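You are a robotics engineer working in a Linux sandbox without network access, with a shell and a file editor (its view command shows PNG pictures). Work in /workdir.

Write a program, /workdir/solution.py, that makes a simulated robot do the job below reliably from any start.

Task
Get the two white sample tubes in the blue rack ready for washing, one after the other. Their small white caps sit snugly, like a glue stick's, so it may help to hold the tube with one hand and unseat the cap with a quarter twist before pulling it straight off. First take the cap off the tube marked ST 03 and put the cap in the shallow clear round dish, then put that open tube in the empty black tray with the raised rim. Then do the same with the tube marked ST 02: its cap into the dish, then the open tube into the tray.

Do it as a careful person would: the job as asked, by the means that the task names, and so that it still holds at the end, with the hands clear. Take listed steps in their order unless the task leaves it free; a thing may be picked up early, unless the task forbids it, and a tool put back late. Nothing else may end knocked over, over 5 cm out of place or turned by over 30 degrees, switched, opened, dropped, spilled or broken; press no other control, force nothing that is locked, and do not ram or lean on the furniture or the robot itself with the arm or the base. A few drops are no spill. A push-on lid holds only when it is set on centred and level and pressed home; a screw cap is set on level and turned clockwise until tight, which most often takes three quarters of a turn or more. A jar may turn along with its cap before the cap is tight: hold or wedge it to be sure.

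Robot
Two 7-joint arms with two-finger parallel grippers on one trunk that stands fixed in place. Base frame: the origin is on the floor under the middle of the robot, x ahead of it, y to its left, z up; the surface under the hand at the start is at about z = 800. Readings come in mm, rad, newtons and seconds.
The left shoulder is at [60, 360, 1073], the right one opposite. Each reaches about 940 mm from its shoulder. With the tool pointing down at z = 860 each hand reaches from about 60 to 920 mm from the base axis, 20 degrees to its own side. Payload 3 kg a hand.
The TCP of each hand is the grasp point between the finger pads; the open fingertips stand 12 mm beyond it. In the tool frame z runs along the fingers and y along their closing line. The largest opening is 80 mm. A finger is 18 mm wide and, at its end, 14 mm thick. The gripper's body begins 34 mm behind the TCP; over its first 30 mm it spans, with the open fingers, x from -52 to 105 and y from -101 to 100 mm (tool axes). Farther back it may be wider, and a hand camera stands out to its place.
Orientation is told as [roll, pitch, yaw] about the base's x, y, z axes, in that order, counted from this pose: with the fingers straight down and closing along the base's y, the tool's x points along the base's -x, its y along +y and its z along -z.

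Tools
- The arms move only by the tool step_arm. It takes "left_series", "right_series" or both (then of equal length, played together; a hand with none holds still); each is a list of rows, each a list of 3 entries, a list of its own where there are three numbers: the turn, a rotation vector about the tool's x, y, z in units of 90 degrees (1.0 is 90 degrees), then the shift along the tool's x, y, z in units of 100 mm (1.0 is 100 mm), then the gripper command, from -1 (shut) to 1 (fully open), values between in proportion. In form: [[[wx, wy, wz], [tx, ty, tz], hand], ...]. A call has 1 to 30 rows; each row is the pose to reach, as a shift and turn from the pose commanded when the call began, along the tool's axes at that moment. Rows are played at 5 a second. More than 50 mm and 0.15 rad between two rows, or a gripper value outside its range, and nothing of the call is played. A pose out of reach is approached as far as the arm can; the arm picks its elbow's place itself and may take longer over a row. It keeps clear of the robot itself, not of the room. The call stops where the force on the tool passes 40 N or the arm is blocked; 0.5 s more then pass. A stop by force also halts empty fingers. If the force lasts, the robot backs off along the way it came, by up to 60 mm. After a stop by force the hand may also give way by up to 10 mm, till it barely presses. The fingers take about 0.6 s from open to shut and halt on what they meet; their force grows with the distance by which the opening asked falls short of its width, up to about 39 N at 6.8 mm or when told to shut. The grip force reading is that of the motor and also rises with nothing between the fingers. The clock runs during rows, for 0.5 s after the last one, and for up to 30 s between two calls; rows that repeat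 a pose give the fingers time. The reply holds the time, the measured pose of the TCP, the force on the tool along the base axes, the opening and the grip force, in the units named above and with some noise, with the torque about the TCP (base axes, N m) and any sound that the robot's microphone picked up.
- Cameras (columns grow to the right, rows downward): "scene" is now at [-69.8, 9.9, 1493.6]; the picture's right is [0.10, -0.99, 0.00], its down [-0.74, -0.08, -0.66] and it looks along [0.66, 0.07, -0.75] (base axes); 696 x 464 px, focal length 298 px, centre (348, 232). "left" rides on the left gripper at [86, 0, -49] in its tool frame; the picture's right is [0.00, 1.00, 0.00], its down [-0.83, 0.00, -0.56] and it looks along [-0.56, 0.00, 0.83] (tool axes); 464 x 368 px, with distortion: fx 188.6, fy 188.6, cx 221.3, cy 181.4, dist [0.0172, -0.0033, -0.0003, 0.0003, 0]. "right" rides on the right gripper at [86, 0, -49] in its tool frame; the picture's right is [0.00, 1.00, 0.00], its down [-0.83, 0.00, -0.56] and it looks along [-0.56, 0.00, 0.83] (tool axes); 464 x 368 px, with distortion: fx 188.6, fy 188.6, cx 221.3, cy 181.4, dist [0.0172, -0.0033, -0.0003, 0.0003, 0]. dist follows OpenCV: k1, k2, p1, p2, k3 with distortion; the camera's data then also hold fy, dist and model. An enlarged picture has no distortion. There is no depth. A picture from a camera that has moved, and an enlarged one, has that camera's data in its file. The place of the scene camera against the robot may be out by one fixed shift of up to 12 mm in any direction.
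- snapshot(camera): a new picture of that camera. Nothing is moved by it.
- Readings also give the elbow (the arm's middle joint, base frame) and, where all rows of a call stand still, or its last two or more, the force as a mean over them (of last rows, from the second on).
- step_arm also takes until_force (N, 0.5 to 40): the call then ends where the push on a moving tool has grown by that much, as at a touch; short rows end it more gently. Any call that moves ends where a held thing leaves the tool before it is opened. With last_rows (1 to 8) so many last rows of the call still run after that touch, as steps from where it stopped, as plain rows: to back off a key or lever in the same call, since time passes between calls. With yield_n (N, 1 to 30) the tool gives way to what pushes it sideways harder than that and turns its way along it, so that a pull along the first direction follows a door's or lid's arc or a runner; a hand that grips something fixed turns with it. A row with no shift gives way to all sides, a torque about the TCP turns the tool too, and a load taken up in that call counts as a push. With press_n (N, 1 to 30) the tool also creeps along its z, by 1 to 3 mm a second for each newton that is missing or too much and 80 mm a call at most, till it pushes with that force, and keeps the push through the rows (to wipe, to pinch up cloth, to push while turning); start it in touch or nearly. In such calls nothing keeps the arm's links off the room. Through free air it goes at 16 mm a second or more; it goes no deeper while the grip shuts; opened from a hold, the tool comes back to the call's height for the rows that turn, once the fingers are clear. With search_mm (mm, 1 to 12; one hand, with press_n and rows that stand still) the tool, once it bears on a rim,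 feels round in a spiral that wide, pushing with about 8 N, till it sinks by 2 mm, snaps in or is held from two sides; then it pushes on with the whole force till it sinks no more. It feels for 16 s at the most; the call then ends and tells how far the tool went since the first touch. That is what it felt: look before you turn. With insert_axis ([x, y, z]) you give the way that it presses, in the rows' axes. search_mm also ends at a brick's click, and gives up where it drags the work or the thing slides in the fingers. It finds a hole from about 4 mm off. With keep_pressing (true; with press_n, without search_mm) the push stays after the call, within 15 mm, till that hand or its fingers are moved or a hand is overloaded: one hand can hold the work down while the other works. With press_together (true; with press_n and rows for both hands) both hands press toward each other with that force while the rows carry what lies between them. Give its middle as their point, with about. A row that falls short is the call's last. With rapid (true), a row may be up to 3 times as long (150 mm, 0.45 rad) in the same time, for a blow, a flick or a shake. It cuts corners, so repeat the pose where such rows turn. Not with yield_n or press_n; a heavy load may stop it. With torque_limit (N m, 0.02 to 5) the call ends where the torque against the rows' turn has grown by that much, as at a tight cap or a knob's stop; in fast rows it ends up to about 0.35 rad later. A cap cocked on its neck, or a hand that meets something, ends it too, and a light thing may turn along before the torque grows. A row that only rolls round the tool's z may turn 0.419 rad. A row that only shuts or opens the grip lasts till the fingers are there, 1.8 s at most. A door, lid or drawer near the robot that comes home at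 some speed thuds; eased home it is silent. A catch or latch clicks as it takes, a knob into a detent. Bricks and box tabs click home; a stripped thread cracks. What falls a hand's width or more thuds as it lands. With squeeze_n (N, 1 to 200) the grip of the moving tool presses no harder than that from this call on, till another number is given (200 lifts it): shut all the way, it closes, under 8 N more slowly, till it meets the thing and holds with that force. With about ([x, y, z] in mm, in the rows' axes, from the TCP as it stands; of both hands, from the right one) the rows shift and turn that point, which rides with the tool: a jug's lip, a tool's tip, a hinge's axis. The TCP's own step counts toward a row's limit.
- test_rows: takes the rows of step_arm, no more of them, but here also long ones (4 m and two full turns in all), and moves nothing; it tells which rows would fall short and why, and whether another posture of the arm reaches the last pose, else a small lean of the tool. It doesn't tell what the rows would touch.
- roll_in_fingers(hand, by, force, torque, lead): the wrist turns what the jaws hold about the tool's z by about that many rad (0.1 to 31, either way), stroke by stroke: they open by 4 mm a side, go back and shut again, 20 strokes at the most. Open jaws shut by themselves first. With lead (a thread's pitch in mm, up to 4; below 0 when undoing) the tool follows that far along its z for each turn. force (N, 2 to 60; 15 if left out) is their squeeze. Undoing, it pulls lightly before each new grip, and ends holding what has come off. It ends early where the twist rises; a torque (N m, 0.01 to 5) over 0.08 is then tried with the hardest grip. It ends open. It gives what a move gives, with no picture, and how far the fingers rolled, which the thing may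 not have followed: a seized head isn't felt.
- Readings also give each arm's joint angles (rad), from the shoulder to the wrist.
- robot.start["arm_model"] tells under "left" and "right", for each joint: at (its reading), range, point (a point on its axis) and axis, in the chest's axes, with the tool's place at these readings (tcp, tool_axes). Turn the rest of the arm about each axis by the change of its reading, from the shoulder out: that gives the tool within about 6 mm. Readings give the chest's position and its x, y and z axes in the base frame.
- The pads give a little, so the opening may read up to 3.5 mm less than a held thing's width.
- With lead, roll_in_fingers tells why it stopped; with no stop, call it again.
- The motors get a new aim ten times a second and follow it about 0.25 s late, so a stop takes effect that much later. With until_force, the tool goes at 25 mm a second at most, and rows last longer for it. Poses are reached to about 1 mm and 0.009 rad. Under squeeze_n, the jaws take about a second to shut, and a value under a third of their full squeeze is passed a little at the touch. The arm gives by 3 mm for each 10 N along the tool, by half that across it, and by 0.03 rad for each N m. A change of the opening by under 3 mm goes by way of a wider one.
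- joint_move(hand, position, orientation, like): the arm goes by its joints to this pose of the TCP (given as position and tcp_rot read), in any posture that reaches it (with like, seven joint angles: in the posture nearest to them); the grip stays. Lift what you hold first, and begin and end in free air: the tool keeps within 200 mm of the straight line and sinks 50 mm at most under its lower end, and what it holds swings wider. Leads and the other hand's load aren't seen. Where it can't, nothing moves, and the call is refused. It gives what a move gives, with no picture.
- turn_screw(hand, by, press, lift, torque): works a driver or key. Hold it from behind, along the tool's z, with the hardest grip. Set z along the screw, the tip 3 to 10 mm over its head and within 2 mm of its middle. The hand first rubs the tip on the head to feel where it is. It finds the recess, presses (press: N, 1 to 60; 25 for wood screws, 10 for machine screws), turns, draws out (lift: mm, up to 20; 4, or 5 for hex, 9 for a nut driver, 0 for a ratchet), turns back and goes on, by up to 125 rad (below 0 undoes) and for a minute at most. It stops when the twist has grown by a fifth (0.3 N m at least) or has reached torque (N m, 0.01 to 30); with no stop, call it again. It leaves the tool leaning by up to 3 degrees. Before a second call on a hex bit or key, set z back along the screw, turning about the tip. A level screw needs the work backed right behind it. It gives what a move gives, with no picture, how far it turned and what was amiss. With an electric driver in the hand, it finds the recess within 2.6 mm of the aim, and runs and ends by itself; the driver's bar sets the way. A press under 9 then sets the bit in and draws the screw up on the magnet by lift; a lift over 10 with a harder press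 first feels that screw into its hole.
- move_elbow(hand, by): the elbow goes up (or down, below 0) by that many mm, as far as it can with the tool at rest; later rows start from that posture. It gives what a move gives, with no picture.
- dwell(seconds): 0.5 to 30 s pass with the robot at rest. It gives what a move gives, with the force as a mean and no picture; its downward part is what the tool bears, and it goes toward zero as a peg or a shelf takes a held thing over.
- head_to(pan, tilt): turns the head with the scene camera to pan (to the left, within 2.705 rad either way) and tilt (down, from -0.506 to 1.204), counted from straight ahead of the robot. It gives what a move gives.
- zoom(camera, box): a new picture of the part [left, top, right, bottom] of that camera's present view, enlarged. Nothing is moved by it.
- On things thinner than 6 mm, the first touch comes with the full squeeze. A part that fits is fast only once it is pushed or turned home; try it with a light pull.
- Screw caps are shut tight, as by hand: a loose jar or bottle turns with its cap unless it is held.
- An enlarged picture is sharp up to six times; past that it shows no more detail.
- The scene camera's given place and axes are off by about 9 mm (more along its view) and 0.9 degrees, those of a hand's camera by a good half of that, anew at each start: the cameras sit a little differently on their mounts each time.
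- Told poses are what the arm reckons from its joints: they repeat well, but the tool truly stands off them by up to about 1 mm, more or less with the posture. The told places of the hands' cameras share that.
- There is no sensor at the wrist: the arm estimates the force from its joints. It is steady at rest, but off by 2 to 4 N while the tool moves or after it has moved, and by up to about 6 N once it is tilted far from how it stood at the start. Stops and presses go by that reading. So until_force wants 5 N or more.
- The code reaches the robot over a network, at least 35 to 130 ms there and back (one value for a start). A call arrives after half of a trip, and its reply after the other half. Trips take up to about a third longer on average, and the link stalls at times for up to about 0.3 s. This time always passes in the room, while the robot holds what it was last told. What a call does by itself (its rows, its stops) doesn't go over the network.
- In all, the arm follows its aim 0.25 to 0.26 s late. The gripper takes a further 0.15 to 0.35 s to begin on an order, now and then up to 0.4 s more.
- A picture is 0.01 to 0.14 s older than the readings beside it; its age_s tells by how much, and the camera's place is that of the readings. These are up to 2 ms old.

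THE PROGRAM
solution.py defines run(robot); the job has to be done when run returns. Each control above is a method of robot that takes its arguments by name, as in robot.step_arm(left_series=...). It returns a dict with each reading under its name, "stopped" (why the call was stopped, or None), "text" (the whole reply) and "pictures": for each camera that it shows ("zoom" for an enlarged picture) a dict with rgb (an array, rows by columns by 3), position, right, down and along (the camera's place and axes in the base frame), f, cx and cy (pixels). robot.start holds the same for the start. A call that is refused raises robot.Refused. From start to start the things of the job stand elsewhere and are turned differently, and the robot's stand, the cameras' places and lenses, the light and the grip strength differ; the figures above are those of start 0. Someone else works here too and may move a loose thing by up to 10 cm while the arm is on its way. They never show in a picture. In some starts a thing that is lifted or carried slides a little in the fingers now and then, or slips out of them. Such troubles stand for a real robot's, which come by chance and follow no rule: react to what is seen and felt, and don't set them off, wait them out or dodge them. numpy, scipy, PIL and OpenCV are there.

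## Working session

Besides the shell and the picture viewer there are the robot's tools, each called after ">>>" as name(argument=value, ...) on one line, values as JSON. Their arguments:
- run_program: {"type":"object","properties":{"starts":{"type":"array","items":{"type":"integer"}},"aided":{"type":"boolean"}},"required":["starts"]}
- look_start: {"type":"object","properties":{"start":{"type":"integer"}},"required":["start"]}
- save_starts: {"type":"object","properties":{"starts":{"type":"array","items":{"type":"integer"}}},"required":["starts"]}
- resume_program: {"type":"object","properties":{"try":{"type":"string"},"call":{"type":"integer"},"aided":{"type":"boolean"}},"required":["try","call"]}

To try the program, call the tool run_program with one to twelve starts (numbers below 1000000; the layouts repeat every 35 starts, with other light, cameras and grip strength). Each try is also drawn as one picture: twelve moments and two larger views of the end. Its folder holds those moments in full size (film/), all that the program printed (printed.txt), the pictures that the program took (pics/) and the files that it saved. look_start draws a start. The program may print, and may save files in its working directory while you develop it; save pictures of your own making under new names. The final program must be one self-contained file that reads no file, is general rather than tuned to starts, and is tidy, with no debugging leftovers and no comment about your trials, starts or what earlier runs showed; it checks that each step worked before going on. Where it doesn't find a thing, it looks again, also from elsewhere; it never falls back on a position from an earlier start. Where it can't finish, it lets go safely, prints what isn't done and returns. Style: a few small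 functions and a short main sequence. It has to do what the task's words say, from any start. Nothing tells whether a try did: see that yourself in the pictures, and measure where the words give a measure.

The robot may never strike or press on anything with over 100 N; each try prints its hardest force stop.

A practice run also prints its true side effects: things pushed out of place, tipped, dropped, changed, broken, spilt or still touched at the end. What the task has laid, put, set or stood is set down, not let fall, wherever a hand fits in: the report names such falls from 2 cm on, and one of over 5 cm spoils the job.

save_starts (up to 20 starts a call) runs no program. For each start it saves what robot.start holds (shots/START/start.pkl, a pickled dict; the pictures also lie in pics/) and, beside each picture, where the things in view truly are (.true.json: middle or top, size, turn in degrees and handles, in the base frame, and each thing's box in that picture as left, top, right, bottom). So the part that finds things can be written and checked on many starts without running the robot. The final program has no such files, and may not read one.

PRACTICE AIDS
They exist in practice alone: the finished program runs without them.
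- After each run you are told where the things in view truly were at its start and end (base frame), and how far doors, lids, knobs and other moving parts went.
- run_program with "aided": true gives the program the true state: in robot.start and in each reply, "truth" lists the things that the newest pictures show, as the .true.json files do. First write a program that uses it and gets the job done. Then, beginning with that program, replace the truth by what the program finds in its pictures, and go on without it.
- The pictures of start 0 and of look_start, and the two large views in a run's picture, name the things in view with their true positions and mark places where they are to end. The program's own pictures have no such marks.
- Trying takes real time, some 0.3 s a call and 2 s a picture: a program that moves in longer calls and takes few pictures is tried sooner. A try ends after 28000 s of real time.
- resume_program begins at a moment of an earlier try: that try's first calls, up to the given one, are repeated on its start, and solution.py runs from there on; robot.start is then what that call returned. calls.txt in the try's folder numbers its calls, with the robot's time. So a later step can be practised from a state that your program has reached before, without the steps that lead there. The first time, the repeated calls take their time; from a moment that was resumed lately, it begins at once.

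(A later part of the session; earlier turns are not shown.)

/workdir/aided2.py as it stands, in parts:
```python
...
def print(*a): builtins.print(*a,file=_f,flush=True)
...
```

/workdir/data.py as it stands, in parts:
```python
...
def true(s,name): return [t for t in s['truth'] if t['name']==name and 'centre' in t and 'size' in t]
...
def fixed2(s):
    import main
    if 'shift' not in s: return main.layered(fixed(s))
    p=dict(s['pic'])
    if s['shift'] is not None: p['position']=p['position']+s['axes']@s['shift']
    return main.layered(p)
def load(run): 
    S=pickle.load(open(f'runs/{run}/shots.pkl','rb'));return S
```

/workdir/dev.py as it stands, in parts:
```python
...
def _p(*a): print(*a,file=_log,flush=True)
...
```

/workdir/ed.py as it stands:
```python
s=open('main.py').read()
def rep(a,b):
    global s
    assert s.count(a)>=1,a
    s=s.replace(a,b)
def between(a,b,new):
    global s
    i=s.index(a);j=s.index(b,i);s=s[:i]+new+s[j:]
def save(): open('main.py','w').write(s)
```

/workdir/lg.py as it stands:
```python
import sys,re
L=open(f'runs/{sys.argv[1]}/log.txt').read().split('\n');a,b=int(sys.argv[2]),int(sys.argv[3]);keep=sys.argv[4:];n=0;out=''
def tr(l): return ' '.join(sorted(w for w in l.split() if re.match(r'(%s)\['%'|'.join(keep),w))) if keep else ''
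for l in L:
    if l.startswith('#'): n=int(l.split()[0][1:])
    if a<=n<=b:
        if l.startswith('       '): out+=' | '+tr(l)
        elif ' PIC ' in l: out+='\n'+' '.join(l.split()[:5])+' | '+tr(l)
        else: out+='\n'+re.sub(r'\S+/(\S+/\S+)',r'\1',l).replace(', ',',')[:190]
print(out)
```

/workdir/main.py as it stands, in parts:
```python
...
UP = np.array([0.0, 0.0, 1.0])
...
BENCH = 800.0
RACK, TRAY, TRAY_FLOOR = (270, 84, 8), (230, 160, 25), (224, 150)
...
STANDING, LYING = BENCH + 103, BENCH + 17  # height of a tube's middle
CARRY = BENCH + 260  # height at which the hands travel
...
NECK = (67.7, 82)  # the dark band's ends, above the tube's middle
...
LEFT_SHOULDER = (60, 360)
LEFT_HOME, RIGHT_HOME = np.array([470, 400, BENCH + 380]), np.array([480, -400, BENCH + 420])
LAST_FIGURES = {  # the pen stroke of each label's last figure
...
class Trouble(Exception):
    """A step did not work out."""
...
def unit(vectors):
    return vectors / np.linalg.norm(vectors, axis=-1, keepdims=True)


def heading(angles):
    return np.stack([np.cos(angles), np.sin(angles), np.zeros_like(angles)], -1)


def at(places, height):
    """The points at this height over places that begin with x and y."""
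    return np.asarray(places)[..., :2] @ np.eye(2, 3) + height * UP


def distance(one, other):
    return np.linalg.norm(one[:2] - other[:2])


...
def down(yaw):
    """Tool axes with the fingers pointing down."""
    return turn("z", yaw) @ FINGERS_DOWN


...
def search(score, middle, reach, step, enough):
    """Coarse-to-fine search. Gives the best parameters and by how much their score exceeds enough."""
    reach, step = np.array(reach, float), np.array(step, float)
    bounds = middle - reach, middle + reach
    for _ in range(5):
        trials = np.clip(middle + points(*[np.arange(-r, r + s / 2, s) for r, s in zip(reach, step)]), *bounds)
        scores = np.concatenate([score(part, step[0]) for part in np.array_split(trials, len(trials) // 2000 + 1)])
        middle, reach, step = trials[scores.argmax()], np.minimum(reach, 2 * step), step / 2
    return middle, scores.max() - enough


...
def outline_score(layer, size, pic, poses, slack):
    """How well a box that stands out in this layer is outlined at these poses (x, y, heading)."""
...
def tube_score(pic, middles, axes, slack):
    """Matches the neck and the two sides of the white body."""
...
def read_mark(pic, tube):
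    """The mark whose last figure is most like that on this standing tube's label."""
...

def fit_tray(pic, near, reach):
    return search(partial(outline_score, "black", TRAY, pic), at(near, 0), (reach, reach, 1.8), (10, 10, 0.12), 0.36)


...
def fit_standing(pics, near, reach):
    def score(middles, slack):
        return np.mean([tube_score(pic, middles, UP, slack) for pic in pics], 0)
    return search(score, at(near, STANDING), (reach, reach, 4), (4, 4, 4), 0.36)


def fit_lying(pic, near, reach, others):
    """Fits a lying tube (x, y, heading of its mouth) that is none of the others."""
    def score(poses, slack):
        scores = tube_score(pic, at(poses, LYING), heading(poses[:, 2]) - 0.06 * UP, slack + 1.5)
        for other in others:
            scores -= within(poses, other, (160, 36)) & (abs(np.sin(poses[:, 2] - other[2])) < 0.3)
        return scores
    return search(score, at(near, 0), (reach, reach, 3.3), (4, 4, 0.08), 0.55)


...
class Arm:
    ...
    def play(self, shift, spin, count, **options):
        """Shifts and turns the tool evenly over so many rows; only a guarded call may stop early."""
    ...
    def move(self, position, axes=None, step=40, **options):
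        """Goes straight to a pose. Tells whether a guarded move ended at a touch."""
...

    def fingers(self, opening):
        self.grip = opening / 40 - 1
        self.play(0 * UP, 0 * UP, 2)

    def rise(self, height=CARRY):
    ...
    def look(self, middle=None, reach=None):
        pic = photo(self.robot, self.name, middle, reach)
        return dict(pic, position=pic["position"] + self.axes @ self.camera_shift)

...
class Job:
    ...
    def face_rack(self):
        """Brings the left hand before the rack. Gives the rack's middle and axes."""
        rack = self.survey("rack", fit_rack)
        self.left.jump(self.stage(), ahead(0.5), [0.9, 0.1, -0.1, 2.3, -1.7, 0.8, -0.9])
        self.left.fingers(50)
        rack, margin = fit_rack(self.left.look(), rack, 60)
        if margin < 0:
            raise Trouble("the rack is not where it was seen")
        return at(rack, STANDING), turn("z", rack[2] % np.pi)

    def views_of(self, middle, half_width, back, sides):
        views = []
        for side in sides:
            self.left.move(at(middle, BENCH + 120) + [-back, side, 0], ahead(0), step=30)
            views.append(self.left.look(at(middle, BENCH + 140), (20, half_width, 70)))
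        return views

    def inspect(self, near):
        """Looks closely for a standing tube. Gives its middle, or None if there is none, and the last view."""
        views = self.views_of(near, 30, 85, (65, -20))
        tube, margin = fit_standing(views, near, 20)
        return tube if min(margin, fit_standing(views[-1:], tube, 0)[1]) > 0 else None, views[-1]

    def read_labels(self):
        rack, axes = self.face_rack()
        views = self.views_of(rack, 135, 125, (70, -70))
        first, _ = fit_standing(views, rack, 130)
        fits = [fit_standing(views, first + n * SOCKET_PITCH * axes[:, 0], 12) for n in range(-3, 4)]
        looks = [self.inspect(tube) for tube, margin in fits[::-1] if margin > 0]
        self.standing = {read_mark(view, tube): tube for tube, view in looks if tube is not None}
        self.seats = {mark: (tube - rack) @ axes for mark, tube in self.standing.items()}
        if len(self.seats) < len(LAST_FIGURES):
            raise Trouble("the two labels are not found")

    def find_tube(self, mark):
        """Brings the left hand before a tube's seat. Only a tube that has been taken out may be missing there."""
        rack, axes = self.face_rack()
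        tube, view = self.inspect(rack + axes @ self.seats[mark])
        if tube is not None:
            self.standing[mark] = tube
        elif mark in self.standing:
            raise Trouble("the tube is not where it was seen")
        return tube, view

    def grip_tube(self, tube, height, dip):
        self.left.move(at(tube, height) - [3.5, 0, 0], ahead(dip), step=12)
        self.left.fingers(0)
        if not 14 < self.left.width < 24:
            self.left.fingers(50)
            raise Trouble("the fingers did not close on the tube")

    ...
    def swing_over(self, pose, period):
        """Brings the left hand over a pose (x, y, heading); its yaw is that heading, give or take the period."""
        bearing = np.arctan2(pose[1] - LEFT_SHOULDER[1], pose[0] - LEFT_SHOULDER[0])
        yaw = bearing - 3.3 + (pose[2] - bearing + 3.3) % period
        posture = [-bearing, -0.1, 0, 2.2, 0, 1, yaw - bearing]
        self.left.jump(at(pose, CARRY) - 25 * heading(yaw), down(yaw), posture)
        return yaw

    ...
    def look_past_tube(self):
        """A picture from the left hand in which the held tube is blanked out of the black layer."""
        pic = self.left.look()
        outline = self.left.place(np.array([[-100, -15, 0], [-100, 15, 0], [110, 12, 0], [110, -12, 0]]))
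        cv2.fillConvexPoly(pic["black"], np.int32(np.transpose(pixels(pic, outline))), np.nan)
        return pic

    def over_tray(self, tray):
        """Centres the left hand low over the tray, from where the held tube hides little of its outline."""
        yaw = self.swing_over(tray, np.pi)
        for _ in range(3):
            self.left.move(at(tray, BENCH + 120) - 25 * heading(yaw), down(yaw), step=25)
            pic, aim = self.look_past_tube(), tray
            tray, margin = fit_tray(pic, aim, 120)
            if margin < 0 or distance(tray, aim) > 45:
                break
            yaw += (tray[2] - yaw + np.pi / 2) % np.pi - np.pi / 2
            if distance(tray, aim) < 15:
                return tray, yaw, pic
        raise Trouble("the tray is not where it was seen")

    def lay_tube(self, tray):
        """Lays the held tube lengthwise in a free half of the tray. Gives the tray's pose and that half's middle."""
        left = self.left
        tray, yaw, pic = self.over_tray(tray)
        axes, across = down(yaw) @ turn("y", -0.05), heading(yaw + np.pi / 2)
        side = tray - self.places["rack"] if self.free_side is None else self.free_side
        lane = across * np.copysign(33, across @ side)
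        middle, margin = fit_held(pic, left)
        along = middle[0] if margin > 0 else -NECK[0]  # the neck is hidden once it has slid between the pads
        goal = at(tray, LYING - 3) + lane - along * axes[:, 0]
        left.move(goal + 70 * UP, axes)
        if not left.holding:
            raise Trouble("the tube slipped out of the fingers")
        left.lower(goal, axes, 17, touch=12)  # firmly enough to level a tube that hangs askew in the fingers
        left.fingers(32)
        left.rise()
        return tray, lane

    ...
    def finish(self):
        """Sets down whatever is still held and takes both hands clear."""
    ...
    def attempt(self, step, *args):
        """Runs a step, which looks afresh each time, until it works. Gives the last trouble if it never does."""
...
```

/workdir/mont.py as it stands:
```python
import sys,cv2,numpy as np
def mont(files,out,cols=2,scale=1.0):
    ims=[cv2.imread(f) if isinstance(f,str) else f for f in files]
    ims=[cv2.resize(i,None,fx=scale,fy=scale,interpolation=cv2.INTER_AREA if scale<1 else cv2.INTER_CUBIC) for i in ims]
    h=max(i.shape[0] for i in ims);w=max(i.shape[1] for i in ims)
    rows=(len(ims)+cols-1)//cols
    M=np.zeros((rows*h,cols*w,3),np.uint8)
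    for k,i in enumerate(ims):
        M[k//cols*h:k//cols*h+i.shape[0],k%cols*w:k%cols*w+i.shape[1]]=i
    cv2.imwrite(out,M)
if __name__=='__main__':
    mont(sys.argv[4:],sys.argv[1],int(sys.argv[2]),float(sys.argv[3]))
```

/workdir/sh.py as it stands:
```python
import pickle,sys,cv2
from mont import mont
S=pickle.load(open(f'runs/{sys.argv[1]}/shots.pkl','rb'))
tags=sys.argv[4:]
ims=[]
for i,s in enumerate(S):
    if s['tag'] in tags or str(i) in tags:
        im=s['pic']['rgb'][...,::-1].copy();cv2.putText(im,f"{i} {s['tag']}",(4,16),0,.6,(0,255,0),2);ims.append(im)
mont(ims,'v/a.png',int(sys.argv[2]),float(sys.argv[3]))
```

View /workdir/v/a.png

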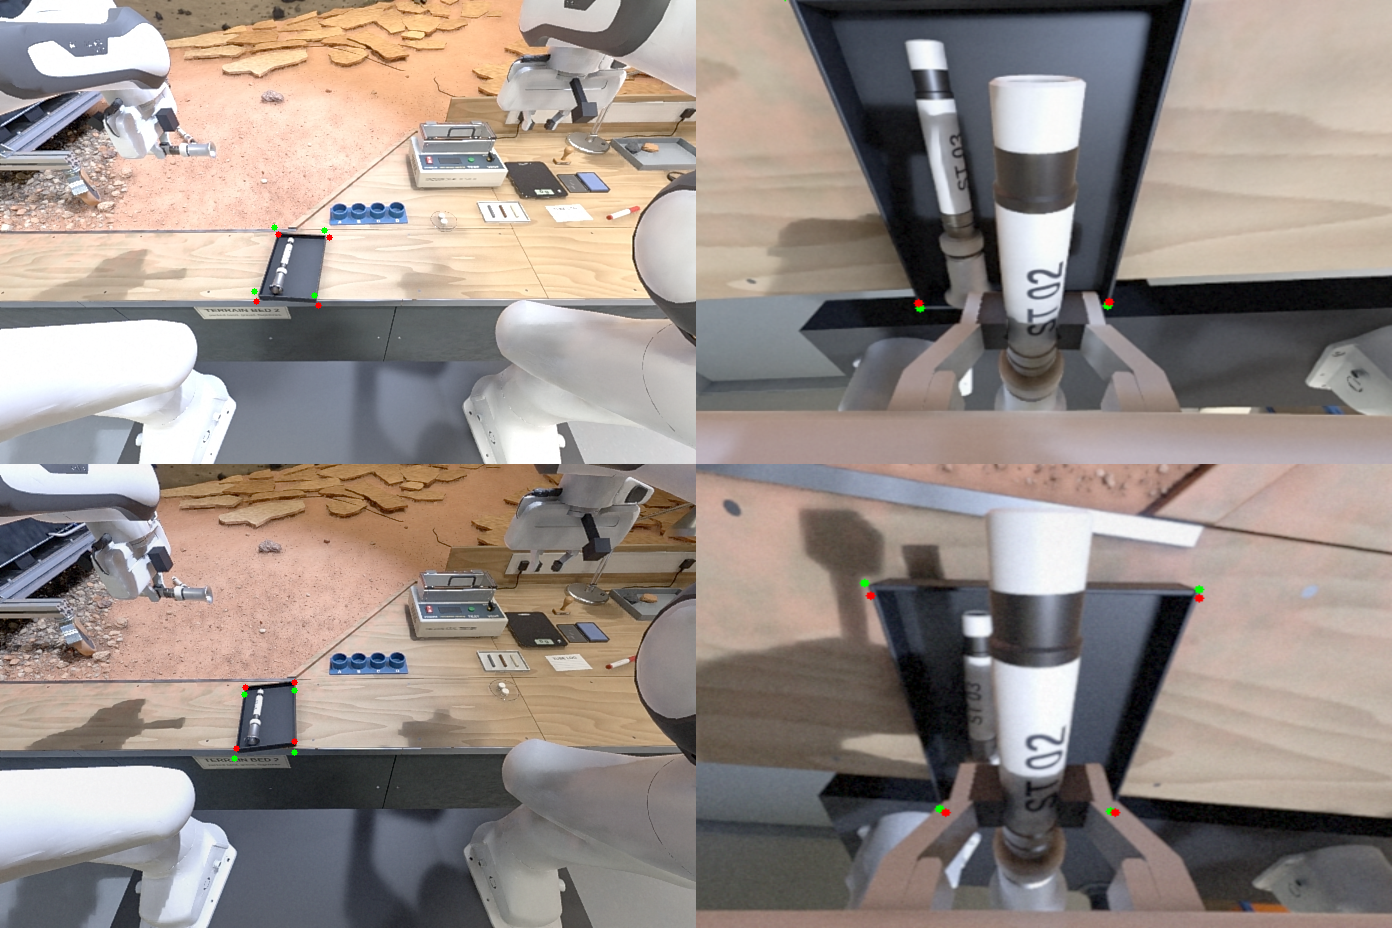

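```bash
cd /workdir && python lg.py 030_start79 118 200 tube | cut -c1-220 | sed 's/q\[[^]]*\]//; s/STOP stopped in row/STOP/; s/(left hand).*|/|/; s/tube\[63[0-9],-[0-9]*,90[34]\]\/-[0-9]*\/0//' | grep -v "park\|views_of\|face_rack\|head_to"; python sh.py 030_start75 3 0.8 38 39 40
```

```text
#118 124.3 left grip_tube/fingers  [629.6,-165.0,913.5] F [2.9,3.3,1.1] w 17.2 40.0   |  tube[636,-99,903]/-80/0
#119 126.9 left put_tube/take_tube  [629.9,-164.4,1059.4] F [2.7,3.6,-0.6] w 17.2 40.0   | tube[634,-164,1049]/-103/0 
#120 128.8 left take_tube/leave_rack  [491.9,-164.8,1075.3] F [3.9,2.9,-0.3] w 17.2 40.0   | tube[496,-164,1065]/-103/0 
#121 130.4 left take_tube/leave_rack  [446.3,-14.0,1058.9] F [1.0,2.3,1.1] w 18.0 0.1   heard:thud | tube[404,-8,919]/-39/35 
#122 131.6 left swing_over/jump joint_move [451.7,-5.0,1059.1] F [0.4,3.1,1.7] w 0.0 28.7  STOP stopped | tube[494,30,814]/-80/94 tub
TROUBLE stopped (left hand): the held thing left the tool; the commanded pose is now the measured one
#125 PIC 35 scene put_tube/survey/overview | tube[494,30,814]/-80/94 
   FIT fit_tray [390.62,146.88,-0.08] 0.14
   FIT fit_rack [616.0,-61.75,-1.55] 0.02
   FIT fit_rack [631.0,-68.5,1.57] 0.3
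   FIT fit_standing [655.32,-171.21,907.0] -0.27
   FIT fit_standing [655.32,-171.21,907.0] -0.37
#141 PIC 40 scene take_tube/pick_up_tube/overview | tube[494,30,814]/-80/94 
#142 158.3 left swing_over/jump joint_move [538.2,64.2,1060.7] F [-2.3,1.1,0.4] w 50.2 0.1   | tube[494,30,814]/-80/94 
#143 PIC 41 left put_tube/take_tube/pick_up_tube | tube[494,30,814]/-80/94 
   FIT fit_lying [495.75,29.0,0.2] 0.1
#144 162.1 left swing_over/jump joint_move [520.4,34.5,1060.6] F [-2.1,1.0,-0.2] w 50.2 0.0   | tube[494,30,814]/-80/94 
#145 PIC 42 left put_tube/take_tube/pick_up_tube | tube[494,30,814]/-80/94 
   FIT fit_lying [495.25,28.5,0.21] 0.21
#146 163.7 left pick_up_tube/fingers  [520.4,34.5,1060.7] F [-2.1,0.9,-0.5] w 40.2 0.1   | tube[494,30,814]/-80/94 
#147 164.7 left take_tube/pick_up_tube  [505.0,30.6,1060.0] F [-1.2,0.0,-1.0] w 40.2 0.0   | tube[494,30,814]/-80/94 
#148 173.9 left pick_up_tube/lower  [504.4,29.8,846.9] F [-2.2,2.0,-0.4] w 40.2 0.1   | tube[494,30,814]/-80/94 
#149 176.6 left pick_up_tube/lower  [505.2,30.1,817.1] F [-2.1,0.9,1.5] w 40.2 0.0   | tube[494,30,814]/-80/94 
#150 178.8 left pick_up_tube/fingers  [505.2,30.0,817.3] F [-1.8,1.5,1.1] w 16.8 40.0   | tube[494,28,814]/-80/94 
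#151 180.8 left pick_up_tube/rise  [504.2,30.3,1058.6] F [-3.0,0.8,-1.3] w 17.0 40.2   | tube[494,28,1055]/-80/94 
#152 182.4 left swing_over/jump joint_move [415.6,145.3,1059.7] F [-0.8,0.8,-1.4] w 17.0 40.5   | tube[405,146,1055]/-94/90 
#153 184.2 left lay_tube/over_tray  [415.6,145.6,920.1] F [-1.8,1.9,0.3] w 17.0 40.1   | tube[405,147,916]/-94/90 
#154 PIC 43 left lay_tube/over_tray/look_past_tube | tube[405,147,916]/-94/90 
   FIT fit_tray [441.25,158.12,-0.1] 0.12
TROUBLE the tray is not where it was seen
#158 PIC 44 scene put_tube/survey/overview | tube[470,390,1176]/4/90 
   FIT fit_tray [390.62,146.88,-0.08] 0.14
#159 192.9 left swing_over/jump joint_move [435.7,176.0,1076.3] F [-1.6,1.1,-1.4] w 0.0 28.4  STOP stopped | tube[449,312,824]/-51/100 t
TROUBLE stopped (left hand): the held thing left the tool; the commanded pose is now the measured one
#162 PIC 45 scene put_tube/survey/overview | tube[449,312,824]/-51/100 
   FIT fit_tray [391.25,157.5,-0.06] 0.12
   FIT fit_rack [617.5,-73.75,-1.55] 0.03
TROUBLE injected rack [-19.4  64.4  -0. ]
   FIT fit_rack [631.85,-67.85,-1.56] 0.25
   FIT fit_standing [617.18,-184.52,899.0] -0.27
   FIT fit_standing [617.18,-184.52,902.75] -0.35
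#178 PIC 50 scene take_tube/pick_up_tube/overview | tube[449,312,824]/-51/100 
#179 217.6 left swing_over/jump joint_move [461.7,374.9,1059.7] F [-0.8,2.1,0.8] w 49.5 0.1   | tube[449,312,824]/-51/100 
#180 PIC 51 left put_tube/take_tube/pick_up_tube | tube[449,312,824]/-51/100 
   FIT fit_lying [451.25,311.0,1.09] 0.14
#181 219.9 left swing_over/jump joint_move [462.9,332.6,1059.7] F [-2.3,1.5,0.2] w 49.5 0.0   | tube[449,312,824]/-51/100 
#182 PIC 52 left put_tube/take_tube/pick_up_tube | tube[449,312,824]/-51/100 
   FIT fit_lying [449.75,311.75,1.08] 0.18
#183 221.6 left pick_up_tube/fingers  [462.8,332.9,1059.7] F [-2.7,1.0,0.0] w 39.5 0.0   | tube[449,312,824]/-51/100 
#184 222.4 left take_tube/pick_up_tube  [454.4,321.2,1060.1] F [-1.5,1.1,0.0] w 39.5 0.0   | tube[449,312,824]/-51/100 
#185 231.6 left pick_up_tube/lower  [453.8,319.5,847.4] F [-1.5,1.3,0.2] w 39.5 0.2   | tube[449,312,824]/-51/100 
#186 234.4 left pick_up_tube/lower  [453.9,320.5,816.9] F [-2.6,1.8,1.1] w 39.5 0.1   | tube[449,312,824]/-51/100 
#187 236.2 left pick_up_tube/fingers  [454.0,320.7,816.5] F [-2.3,1.7,0.8] w 17.0 39.7   | tube[449,312,824]/-50/100 
#188 238.2 left pick_up_tube/rise  [453.8,321.2,1059.7] F [-0.8,0.7,-2.3] w 16.8 40.0   | tube[449,312,1067]/-50/100 
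#189 240.0 left swing_over/jump joint_move [416.3,156.0,1059.8] F [-1.2,0.7,-0.7] w 16.8 40.0   | tube[405,157,1067]/-108/97 
#190 241.8 left lay_tube/over_tray  [415.7,156.7,919.8] F [-1.6,2.3,-0.9] w 16.8 39.9   | tube[405,158,927]/-109/97 
#191 PIC 53 left lay_tube/over_tray/look_past_tube | tube[405,158,927]/-109/97 
   FIT fit_tray [423.12,159.38,-0.09] 0.17
#192 243.1 left lay_tube/over_tray  [448.1,157.0,920.5] F [-4.0,0.3,-1.5] w 16.8 40.1   | tube[437,158,928]/-110/97 
#193 PIC 54 left lay_tube/over_tray/look_past_tube | tube[437,158,927]/-110/97 
   FIT fit_tray [419.38,160.62,-0.08] 0.23
   FIT fit_held [-10.0,0.0,1.88] 0.6
#194 244.4 left put_tube/lay_tube  [432.2,193.7,882.9] F [-2.8,0.5,-0.6] w 16.8 40.0   | tube[421,195,890]/-115/99 
#195 246.6 left lay_tube/lower  [431.7,192.4,843.8] F [-1.4,0.0,-1.0] w 16.8 39.5   | tube[421,193,851]/-115/99 
#196 249.4 left lay_tube/lower  [432.3,191.8,816.0] F [-0.9,0.8,5.7] w 16.8 40.1   | tube[421,193,823]/-111/98 
#197 251.5 left lay_tube/fingers  [432.2,191.9,816.0] F [-1.3,0.2,1.0] w 31.8 0.1   | tube[422,193,817]/-103/94 
#198 253.5 left lay_tube/rise  [435.0,193.1,1057.7] F [-2.5,1.3,-1.1] w 31.8 0.1   | tube[422,193,817]/-103/94 
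#199 PIC 55 left put_tube | tube[422,193,817]/-103/94 
   FIT fit_tray [418.75,161.25,-0.07] 0.47
   FIT fit_lying [422.22,191.66,-0.06] 0.34
```

View /workdir/v/a.png

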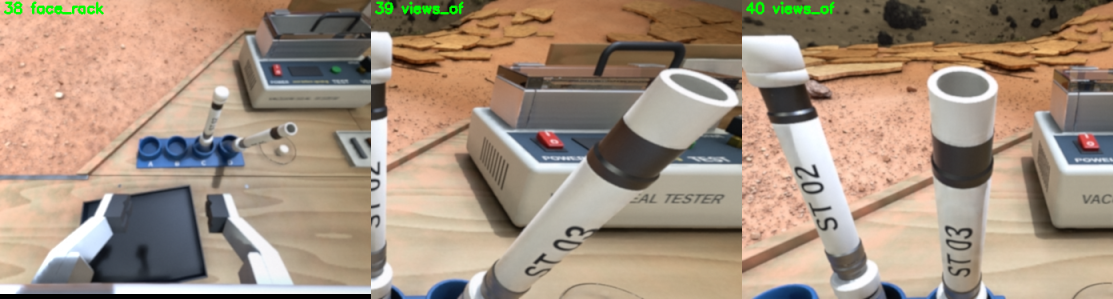

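```bash
cd /workdir && sed -n 89,93p runs/030_start75/calls.txt | cut -c1-150; cat > exp.py <<'E'

def run(robot):
    job=Job(robot);L=job.left;L.grip=-1
    L.look(L.position,(40,60,40));L.fingers(50)
    for i in range(3):
        L.look(L.position,(40,60,40));robot.dwell(seconds=2)
E
cat main.py exp.py dev.py > solution.py
```

```text
89 84.1 s step_arm
90 85.1 s step_arm
91 86.4 s step_arm
92 87.8 s step_arm
93 89.5 s step_arm
```

>>> resume_program(try="030_start75", call=91, aided=true)

```text
start 75: the program ran to its end; ended at 96 s after 12 calls; force stops 0; side effects: tube is still touched; tube/cap is still touched; picture: runs/031_start75/film.png
truly, at the start (base frame, mm): sample tube middle [684.0, -214.0, 903.0], turned -105.0 degrees; petri dish middle [693.0, -343.0, 807.0], turned -116.0 degrees; black tube tray top [498.0, -14.0, 802.0], turned 9.0 degrees; sample tube middle [684.0, -148.0, 903.0], turned -80.0 degrees; tube cap middle [684.0, -214.0, 995.0], turned -105.0 degrees; tube cap middle [684.0, -148.0, 995.0], turned -80.0 degrees; black tube tray middle [498.0, -14.0, 812.0], turned 9.0 degrees
truly, at the end (base frame, mm): sample tube middle [691.0, -233.0, 905.0], turned -96.0 degrees; petri dish middle [693.0, -343.0, 807.0], turned -116.0 degrees; black tube tray top [498.0, -14.0, 802.0], turned 9.0 degrees; sample tube middle [689.0, -151.0, 903.0], turned -79.0 degrees; tube cap middle [680.0, -212.0, 1062.0], turned -23.0 degrees; tube cap middle [689.0, -151.0, 995.0], turned -79.0 degrees; blue tube rack middle [684.0, -118.0, 819.0], turned -89.0 degrees; tester power switch middle [886.0, -353.0, 891.0], turned to -0.0 degrees (shut 0.0, open 18.0); black tube tray middle [498.0, -14.0,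 812.0], turned 9.0 degrees; grey rock core middle [695.0, -551.0, 809.0], turned -90.0 degrees; green test button middle [888.0, -510.0, 890.0], slid to -0.0 (shut 0.0, open 4.0); vacuum seal tester middle [950.0, -470.0, 868.0], turned -90.0 degrees; brown rock core middle [695.0, -591.0, 809.0], turned -90.0 degrees; white core tray middle [695.0, -590.0, 806.0], turned -90.0 degrees; crust crumb middle [982.0, 26.0, 803.0], turned 89.0 degrees; tester lid middle [1000.0, -470.0, 945.0], turned to -0.0 degrees (shut 0.0, open 100.0)
truly, parts that move: tester power switch turns from 0 (shut) to 18 (open) degrees: -0 at the start, -0 to -0 on the way, -0 at the end; green test button slides from 0 (shut) to 4 (open) mm: -0 at the start, -0 to -0 on the way, -0 at the end; tester lid turns from 0 (shut) to 100 (open) degrees: -0 at the start, -0 to -0 on the way, -0 at the end; vent valve turns from 0 (shut) to 90 (open) degrees: 0 at the start, 0 to 0 on the way, 0 at the end
```

```bash
cd /workdir && d=$(ls runs | tail -1); python lg.py $d 0 30 tube | cut -c1-220 | sed 's/q\[[^]]*\]//'; python sh.py $d 4 0.7 0 1 2 3
```

```text
#1 PIC 0 left tube[686,-216,904]/-93/3 | tube[686,-216,904]/-93/3 tube[689,-151,903]/-79/0
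#3 88.0 left fingers  [679.2,-215.9,883.7] F [2.3,-1.0,1.1] w 50.5 0.0   | tube[689,-151,903]/-79/0 tube[691,-233,905]/-96/9
#4 PIC 1 left tube[691,-233,905]/-96/9 | tube[689,-151,903]/-79/0 tube[691,-233,905]/-96/9
#6 90.8 right  dwell [681.4,-214.8,1060.4] F [0.6,-0.8,0.3] w 21.6 22.1   | tube[689,-151,903]/-79/0 tube[691,-233,905]/-96/9
#7 PIC 2 left tube[691,-233,905]/-96/9 | tube[689,-151,903]/-79/0 tube[691,-233,905]/-96/9
#9 93.5 right  dwell [681.4,-214.8,1060.4] F [0.8,-0.8,0.2] w 21.4 22.4   | tube[689,-151,903]/-79/0 tube[691,-233,905]/-96/9
#10 PIC 3 left tube[691,-233,905]/-96/9 | tube[689,-151,903]/-79/0 tube[691,-233,905]/-96/9
#12 96.3 right  dwell [681.4,-214.8,1060.4] F [0.6,-0.7,0.2] w 21.4 21.8   | tube[689,-151,903]/-79/0 tube[691,-233,905]/-96/9
END
```

View /workdir/v/a.png

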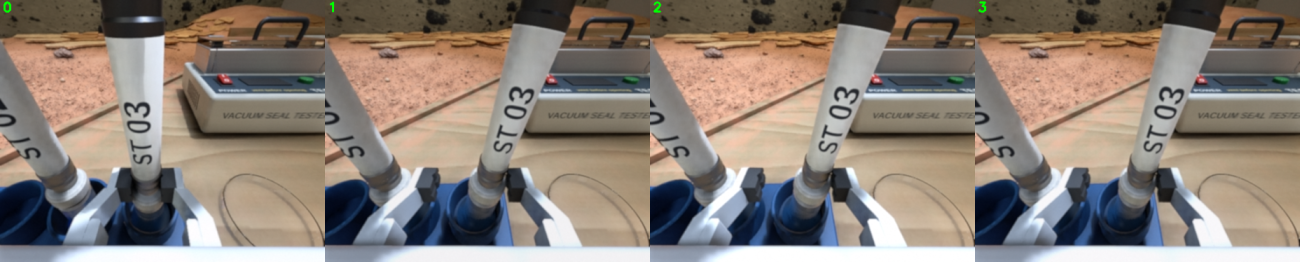

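```bash
cd /workdir && cp main.py main_v5.py && python - <<'E'
from ed import *
rep('''def fit_tray(pic, near, reach):
    return search(partial(outline_score, "black", TRAY, pic), at(near, 0), (reach, reach, 1.8), (10, 10, 0.12), 0.36)
''','''def fit_tray(pic, near, reach, *more_pics):
    def score(poses, slack):
        return np.mean([outline_score("black", TRAY, view, poses, slack) for view in (pic, *more_pics)], 0)
    return search(score, at(near, 0), (reach, reach, 1.8), (10, 10, 0.12), 0.36)
''')
rep('''def fit_lying(''','''def fit_leaning(pics, seat):
    """Fits a tube that leans in its socket: x and y of its middle, then of its foot."""
    def score(poses, slack):
        middles = at(poses, STANDING + 2)
        return np.mean([tube_score(pic, middles, unit(middles - at(poses[:, 2:], LYING)), slack) for pic in pics], 0)
    return search(score, np.tile(seat[:2], 2), (40, 40, 8, 8), (4, 4, 4, 4), 0.36)


def fit_lying(''')
between('    def over_tray','    def lay_tube','''    def over_tray(self, tray):
        """Finds the tray from one side, where the held tube does not hide it, and once more from low above it."""
        left = self.left
        yaw = self.swing_over(tray, np.pi)
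        across = heading(yaw + np.pi / 2)
        left.move(at(tray, CARRY) - 20 * heading(yaw) + across * np.copysign(150, across @ (EASY_REACH - tray)))
        far = self.look_past_tube()
        tray, margin = fit_tray(far, tray, 140)
        if margin > 0:
            yaw += (tray[2] - yaw + np.pi / 2) % np.pi - np.pi / 2
            for height in (CARRY, BENCH + 120):
                left.move(at(tray, height) - 25 * heading(yaw), down(yaw), step=25)
            close = self.look_past_tube()
            if fit_tray(close, tray, 10)[1] > 0:
                return fit_tray(close, tray, 10, far)[0], yaw, close
        raise Trouble("the tray is not where it was seen")

''')
rep('''LEFT_HOME, RIGHT_HOME''','''EASY_REACH = np.array([540, 270, 0])  # the middle of the left arm's work space
LEFT_HOME, RIGHT_HOME''')
save()
E
cat > t24.py <<'E'
from data import *
from main import *
import time,glob
for f in sorted(glob.glob('runs/030_start7[59]'))+['runs/027_start53','runs/028_start70']:
    S=load(f[5:])
    for i,s in enumerate(S[:-1]):
        if s['path'][-3:]==['find_tube','inspect','views_of'] and S[i+1]['path']==s['path']:
            seat=S[i+1]['pos']+[85,20,0];V=[fixed2(s),fixed2(S[i+1])];t=time.time();b,q=fit_leaning(V,seat)
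            T=[(t['centre'],t['tilt']) for t in true(s,'sample tube') if distance(np.array(t['centre']),seat)<45]
            print(f[5:],i,seat[:2].round(),b.round(),round(q,2),round(fit_standing(V,seat,20)[1],2),T,round(time.time()-t,1))
E
python t24.py
```

```text
030_start75 24 [ 682. -214.] [ 684. -214.  690. -214.] 0.08 0.2 [([684.0, -214.0, 903.0], 0)] 0.4
030_start75 39 [ 689. -218.] [ 653. -223.  681. -214.] 0.01 -0.25 [([659.0, -226.0, 905.0], 19)] 0.4
030_start75 47 [ 689. -218.] [ 655. -222.  684. -211.] 0.01 -0.26 [([659.0, -226.0, 905.0], 19)] 0.5
030_start75 52 [ 689. -218.] [ 658. -227.  690. -219.] 0.09 -0.25 [([659.0, -226.0, 905.0], 19)] 0.4
030_start75 57 [ 688. -218.] [ 653. -223.  680. -213.] 0.0 -0.27 [([659.0, -226.0, 905.0], 19)] 0.4
030_start79 22 [ 631. -165.] [ 633. -165.  636. -165.] 0.26 0.28 [([634.0, -164.0, 903.0], 0)] 0.5
030_start79 33 [ 634. -167.] [ 632. -164.  633. -164.] 0.28 0.28 [([634.0, -164.0, 903.0], 0)] 0.5
030_start79 38 [ 636. -167.] [ 636. -127.  629. -162.] -0.16 -0.24 [] 0.4
030_start79 48 [ 638. -165.] [ 636. -126.  630. -159.] -0.11 -0.28 [] 0.4
030_start79 59 [ 633. -100.] [ 635. -100.  638. -101.] 0.22 0.23 [([637.0, -99.0, 903.0], 0)] 0.4
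030_start79 70 [ 636. -102.] [ 638. -101.  642. -101.] 0.2 0.21 [([637.0, -100.0, 903.0], 0)] 0.5
027_start53 22 [ 732. -114.] [ 734. -114.  739. -116.] 0.26 0.27 [([734.0, -114.0, 903.0], 0)] 0.5
027_start53 33 [ 733. -114.] [ 733. -114.  736. -116.] 0.25 0.26 [([733.0, -114.0, 903.0], 0)] 0.4
027_start53 38 [ 732. -112.] [ 729.  -73.  724. -104.] -0.06 -0.2 [] 0.4
028_start70 22 [ 682. -166.] [ 683. -165.  686. -165.] 0.18 0.24 [([684.0, -164.0, 903.0], 0)] 0.4
028_start70 33 [ 684. -166.] [ 684. -166.  687. -166.] 0.18 0.23 [([684.0, -165.0, 903.0], 0)] 0.4
028_start70 40 [ 685. -101.] [ 687. -100.  692. -100.] 0.14 0.16 [([686.0, -99.0, 903.0], 0)] 0.4
028_start70 51 [ 686. -102.] [ 687. -101.  694. -101.] 0.14 0.15 [([686.0, -101.0, 903.0], 0)] 0.4
```

```bash
cd /workdir && python - <<'E'
from ed import *
rep('''        return np.mean([tube_score(pic, middles, unit(middles - at(poses[:, 2:], LYING)), slack) for pic in pics], 0)
    return search(score, np.tile(seat[:2], 2), (40, 40, 8, 8), (4, 4, 4, 4), 0.36)
''','''        return np.min([tube_score(pic, middles, unit(middles - at(poses[:, 2:], LYING)), slack) for pic in pics], 0)
    return search(score, np.tile(seat[:2], 2), (40, 40, 8, 8), (2, 2, 4, 4), 0.27)
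''')
save()
E
python t24.py
```

```text
030_start75 24 [ 682. -214.] [ 684. -214.  690. -215.] 0.15 0.2 [([684.0, -214.0, 903.0], 0)] 0.7
030_start75 39 [ 689. -218.] [ 659. -227.  692. -219.] 0.09 -0.25 [([659.0, -226.0, 905.0], 19)] 0.8
030_start75 47 [ 689. -218.] [ 658. -227.  689. -218.] 0.1 -0.26 [([659.0, -226.0, 905.0], 19)] 0.8
030_start75 52 [ 689. -218.] [ 657. -227.  688. -218.] 0.13 -0.25 [([659.0, -226.0, 905.0], 19)] 0.8
030_start75 57 [ 688. -218.] [ 657. -227.  688. -218.] 0.13 -0.27 [([659.0, -226.0, 905.0], 19)] 0.7
030_start79 22 [ 631. -165.] [ 633. -164.  636. -164.] 0.32 0.28 [([634.0, -164.0, 903.0], 0)] 0.7
030_start79 33 [ 634. -167.] [ 633. -164.  634. -163.] 0.34 0.28 [([634.0, -164.0, 903.0], 0)] 0.7
030_start79 38 [ 636. -167.] [ 637. -127.  628. -162.] -0.08 -0.24 [] 0.7
030_start79 48 [ 638. -165.] [ 636. -125.  630. -159.] -0.04 -0.28 [] 0.7
030_start79 59 [ 633. -100.] [ 636. -100.  638. -102.] 0.3 0.23 [([637.0, -99.0, 903.0], 0)] 0.7
030_start79 70 [ 636. -102.] [ 636. -101.  639. -103.] 0.27 0.21 [([637.0, -100.0, 903.0], 0)] 0.7
027_start53 22 [ 732. -114.] [ 734. -114.  739. -114.] 0.34 0.27 [([734.0, -114.0, 903.0], 0)] 0.7
027_start53 33 [ 733. -114.] [ 734. -114.  740. -115.] 0.32 0.26 [([733.0, -114.0, 903.0], 0)] 0.7
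027_start53 38 [ 732. -112.] [ 733.  -73.  727. -104.] -0.0 -0.2 [] 0.7
028_start70 22 [ 682. -166.] [ 683. -165.  686. -164.] 0.26 0.24 [([684.0, -164.0, 903.0], 0)] 0.7
028_start70 33 [ 684. -166.] [ 684. -166.  686. -165.] 0.27 0.23 [([684.0, -165.0, 903.0], 0)] 0.7
028_start70 40 [ 685. -101.] [ 688. -102.  693. -104.] 0.21 0.16 [([686.0, -99.0, 903.0], 0)] 0.7
028_start70 51 [ 686. -102.] [ 688. -101.  694. -102.] 0.19 0.15 [([686.0, -101.0, 903.0], 0)] 0.7
```

```bash
cd /workdir && python - <<'E'
from ed import *
between('def fit_leaning','def fit_lying','''def fit_leaning(pics, seat, others):
    """Fits a tube that leans in its socket (x and y of its middle, then of its foot), clear of the others."""
    def score(poses, slack):
        middles = at(poses, STANDING + 2)
        axes = unit(middles - at(poses[:, 2:], LYING))
        scores = np.min([tube_score(pic, middles, axes, slack) for pic in pics], 0)
        return scores - sum(distance(middles + NECK[1] * axes, other) < 17 for other in others)
    return search(score, np.tile(seat[:2], 2), (40, 40, 8, 8), (2, 2, 4, 4), 0.27)


''')
rep("return np.linalg.norm(one[:2] - other[:2])","return np.linalg.norm((one - other)[..., :2], axis=-1)")
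rep('''    def fingers(self, opening):
        self.grip = opening / 40 - 1
        self.play(0 * UP, 0 * UP, 2)
''','''    def fingers(self, opening, **options):
        self.grip = opening / 40 - 1
        self.play(0 * UP, 0 * UP, 2, **options)
''')
between('    def inspect','    def read_labels','''    def inspect(self, near):
        """Looks closely for a standing tube. Gives its middle, or None if there is none, and the views."""
        views = self.views_of(near, 30, 85, (65, -20))
        tube, margin = fit_standing(views, near, 20)
        return tube if min(margin, fit_standing(views[-1:], tube, 0)[1]) > 0 else None, views

''')
rep("{read_mark(view, tube): tube for tube, view in looks if","{read_mark(views[-1], tube): tube for tube, views in looks if")
between('    def find_tube','    def grip_tube','''    def stand_up(self, middle, foot):
        """Rights a tube that leans in its socket, holding it so lightly that it can swivel in the fingers."""
        left, grip = self.left, at(foot + 1.3 * (middle - foot), STANDING + 28)
        left.fingers(40)
        left.move(np.r_[left.position[0], grip[1:]], step=12)
        left.move(grip, step=12)
        left.fingers(0, squeeze_n=4)
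        left.move(at(foot, grip[2] + 3), step=4)
        left.fingers(50, squeeze_n=200)
        left.move(left.position - [85, 0, 0], step=12)

    def find_tube(self, mark):
        """Brings the left hand before a tube's seat. Only a tube that has been taken out may be missing there."""
        rack, axes = self.face_rack()
        seat = rack + axes @ self.seats[mark]
        tube, views = self.inspect(seat)
        if tube is None:
            pose, margin = fit_leaning(views, seat, [place for name, place in self.standing.items() if name != mark])
            if margin > 0:
                self.stand_up(pose[:2], pose[2:])
                raise Trouble("the tube leans in its socket")
            if mark in self.standing:
                raise Trouble("the tube is not where it was seen")
        else:
            self.standing[mark] = tube
        return tube, views[-1]

''')
rep("for _ in range(5):\n            try:","for _ in range(6):\n            try:")
save()
E
sed -i 's/b,q=fit_leaning(V,seat)/b,q=fit_leaning(V,seat,[np.array(t["centre"]) for t in true(s,"sample tube") if distance(np.array(t["centre"]),seat)>45 and t["tilt"]<9])/' t24.py; python t24.py | grep -v ", 0)"
cat > exp.py <<'E'

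def run(robot):
    job=Job(robot);job.left.grip=.25;job.right.grip=-1
    job.left.camera_shift=np.array(SH[0]);job.right.camera_shift=np.array(SH[1])
    job.places={'rack':np.array([684,-118,1.57]),'dish':np.array([693,-343,814.])}
    job.seats={'ST 03':np.array([-99,-6,0.]),'ST 02':np.array([-33,-6,0.])}
    job.standing={'ST 03':np.array([684,-214,903.]),'ST 02':np.array([684,-148,903.])}
    print(job.attempt(job.put_cap),job.attempt(job.put_tube,'ST 03'));job.finish()
E
python - <<'E' >> exp.py
import re
print('SH=',[[float(v) for v in re.search(r'\[(.*)\]',l)[1].split()] for l in open('runs/030_start75/log.txt') if 'CAL' in l])
E
cat main.py exp.py dev.py > solution.py
```

```text
030_start75 39 [ 689. -218.] [ 659. -227.  692. -219.] 0.09 -0.25 [([659.0, -226.0, 905.0], 19)] 0.8
030_start75 47 [ 689. -218.] [ 658. -227.  689. -218.] 0.1 -0.26 [([659.0, -226.0, 905.0], 19)] 0.8
030_start75 52 [ 689. -218.] [ 657. -227.  688. -218.] 0.13 -0.25 [([659.0, -226.0, 905.0], 19)] 0.8
030_start75 57 [ 688. -218.] [ 657. -227.  688. -218.] 0.13 -0.27 [([659.0, -226.0, 905.0], 19)] 0.7
030_start79 38 [ 636. -167.] [ 644. -128.  637. -175.] -0.11 -0.24 [] 0.7
030_start79 48 [ 638. -165.] [ 615. -184.  645. -170.] -0.11 -0.28 [] 0.7
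027_start53 38 [ 732. -112.] [ 725.  -75.  734. -108.] -0.1 -0.2 [] 0.6
```

>>> resume_program(try="030_start75", call=92, aided=true)

```text
start 75: the program ran to its end; ended at 220 s after 93 calls; force stops 0; side effects: none; picture: runs/032_start75/film.png
truly, at the start (base frame, mm): sample tube middle [684.0, -214.0, 903.0], turned -105.0 degrees; petri dish middle [693.0, -343.0, 807.0], turned -116.0 degrees; black tube tray top [498.0, -14.0, 802.0], turned 9.0 degrees; sample tube middle [684.0, -148.0, 903.0], turned -80.0 degrees; tube cap middle [684.0, -214.0, 995.0], turned -105.0 degrees; tube cap middle [684.0, -148.0, 995.0], turned -80.0 degrees; black tube tray middle [498.0, -14.0, 812.0], turned 9.0 degrees
truly, at the end (base frame, mm): sample tube middle [467.0, -23.0, 817.0], turned 11.0 degrees; petri dish middle [693.0, -343.0, 807.0], turned -117.0 degrees; black tube tray top [498.0, -14.0, 802.0], turned 9.0 degrees; sample tube middle [689.0, -151.0, 903.0], turned -79.0 degrees; tube cap middle [689.0, -151.0, 995.0], turned -79.0 degrees
truly, parts that move: tester power switch turns from 0 (shut) to 18 (open) degrees: -0 at the start, -0 to -0 on the way, -0 at the end; green test button slides from 0 (shut) to 4 (open) mm: -0 at the start, -0 to -0 on the way, -0 at the end; tester lid turns from 0 (shut) to 100 (open) degrees: -0 at the start, -0 to -0 on the way, -0 at the end; vent valve turns from 0 (shut) to 90 (open) degrees: 0 at the start, 0 to 0 on the way, 0 at the end
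None None
```

```bash
cd /workdir && cat > l2.sh <<'E'
python lg.py "$@" | cut -c1-260 | sed 's/q\[[^]]*\]//; s/STOP stopped in row/STOP/; s/(left hand).*|/|/; s/(right hand).*|/|/'
E
d=$(ls runs | tail -1); python sm.py $d; sh l2.sh $d 0 130 tube | grep "stand_up\|lean\|over_tray\|fit_tray\|lay_tube\|fit_held"
```

```text
== 032_start75 g 22.0  tubes [-32, -4]z817 [167, -165]z903 caps r192z995t0 r13z813t0 moved rack0 dish0 tray0 dwells 5 None None
      #59 TROUBLE the tube leans in its socket
   FIT fit_tray [497.5,-33.12,-1.43] 0.24
   FIT fit_leaning [657.62,-226.95,688.87,-218.08] 0.08
#53 158.2 left stand_up/fingers  [602.5,-239.3,919.8] F [1.9,-2.1,-2.0] w 40.5 0.1   | tube[659,-226,905]/-93/19 tube[689,-151,903]/-79/0
#54 159.2 left find_tube/stand_up  [602.7,-229.7,931.2] F [2.7,-1.3,-3.0] w 40.5 0.1   | tube[659,-226,905]/-93/19 tube[689,-151,903]/-79/0
#55 161.3 left find_tube/stand_up  [648.0,-230.5,931.1] F [1.3,-3.1,-2.5] w 40.5 0.0   | tube[659,-226,905]/-93/19 tube[689,-151,903]/-79/0
#56 164.5 left stand_up/fingers  [648.0,-230.3,930.9] F [1.3,-2.0,-1.8] w 19.7 2.7   | tube[660,-228,905]/-93/20 tube[689,-151,903]/-79/0
#57 167.2 left find_tube/stand_up  [689.2,-218.8,934.3] F [0.7,-1.2,-3.9] w 17.2 3.8   | tube[689,-151,903]/-79/0 tube[692,-219,907]/-113/1
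#58 168.6 left stand_up/fingers  [689.2,-218.9,934.4] F [1.5,-0.5,-3.2] w 50.2 0.1   | tube[689,-151,903]/-79/0 tube[691,-214,903]/-110/0
#59 170.8 left find_tube/stand_up  [604.1,-218.2,934.9] F [1.6,-2.5,-2.6] w 50.2 0.1   | tube[689,-151,903]/-79/0 tube[691,-214,903]/-110/0
TROUBLE the tube leans in its socket
   FIT fit_tray [491.25,-33.75,-1.43] 0.25
#82 202.5 left lay_tube/over_tray  [637.1,8.4,1059.3] F [-0.8,-2.0,-1.8] w 17.0 21.5   | tube[639,-4,1054]/8/90 tube[689,-151,903]/-79/0
#83 PIC 21 left lay_tube/over_tray/look_past_tube | tube[639,-4,1054]/8/90 tube[689,-151,903]/-79/0
   FIT fit_tray [500.62,-13.75,1.73] 0.22
#84 204.5 left lay_tube/over_tray  [496.1,10.7,1060.6] F [0.8,-0.9,-1.0] w 17.0 22.0   | tube[498,-2,1055]/10/90 tube[689,-151,903]/-79/0
#85 206.3 left lay_tube/over_tray  [497.0,10.4,920.4] F [1.1,-3.7,-0.7] w 17.0 22.5   | tube[499,-2,915]/9/90 tube[689,-151,903]/-79/0
#86 PIC 22 left lay_tube/over_tray/look_past_tube | tube[499,-2,915]/9/90 tube[689,-151,903]/-79/0
   FIT fit_tray [497.5,-13.75,-1.42] 0.32
   FIT fit_tray [498.12,-13.75,-1.42] 0.26
   FIT fit_held [-9.62,0.0,0.38] 0.59
#87 207.4 left put_tube/lay_tube  [464.1,-9.2,882.8] F [0.5,-2.4,-1.5] w 17.0 21.9   | tube[466,-22,878]/10/93 tube[689,-151,903]/-79/0
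#88 209.7 left lay_tube/lower  [463.6,-9.6,843.8] F [0.2,-4.0,-1.4] w 17.0 22.2   | tube[466,-23,839]/11/93 tube[689,-151,903]/-79/0
#89 212.3 left lay_tube/lower  [464.5,-9.7,821.9] F [0.3,-1.2,-0.3] w 17.0 22.3  STOP 10 | tube[467,-23,817]/11/94 tube[689,-151,903]/-79/0
#90 213.7 left lay_tube/fingers  [464.5,-9.8,821.9] F [0.4,-2.0,-1.1] w 32.0 0.0   | tube[467,-23,817]/11/94 tube[689,-151,903]/-79/0
#91 216.2 left lay_tube/rise  [465.2,-10.3,1059.9] F [0.9,-1.5,-0.6] w 32.0 0.0   | tube[467,-23,817]/11/94 tube[689,-151,903]/-79/0
   FIT fit_tray [498.12,-14.38,-1.42] 0.5
```

```bash
cd /workdir && python - <<'E'
from ed import *
rep('''EASY_REACH = np.array([540, 270, 0])  # the middle of the left arm's work space
''','')
rep('''        left.move(at(tray, CARRY) - 20 * heading(yaw) + across * np.copysign(150, across @ (EASY_REACH - tray)))
''','''        left.move(at(tray, CARRY + 20) - 20 * heading(yaw) + across * np.copysign(150, across @ (LEFT_HOME - tray)))
''')
rep('''    def fingers(self, opening, **options):
        self.grip = opening / 40 - 1
        self.play(0 * UP, 0 * UP, 2, **options)
''','''    def fingers(self, opening, squeeze=200):
        self.grip = opening / 40 - 1
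        self.play(0 * UP, 0 * UP, 2, squeeze_n=squeeze)
''')
rep("left.fingers(0, squeeze_n=4)","left.fingers(0, squeeze=4)")
rep("left.fingers(50, squeeze_n=200)","left.fingers(50)")
save()
E
cat > fault.py <<'E'

_rng=np.random.default_rng()
_od=Job.over_dish;_cnt={}
def _od2(s):
    n=s.caps_done
    if n not in _cnt:
        _cnt[n]=1;r=s.right;f=_rng.uniform(.3,1)
        r.move(r.position+f*(at(s.places['dish'],CARRY)-r.position));_p('TROUBLE injected drop',r.position)
        r.fingers(30);r.play(20*UP,0*UP,1);r.fingers(0)
        if not r.holding: raise Trouble('left the tool')
    return _od(s)
Job.over_dish=_od2
E
cat main.py dev.py fault.py > solution.py
```

```text
(no output)
```

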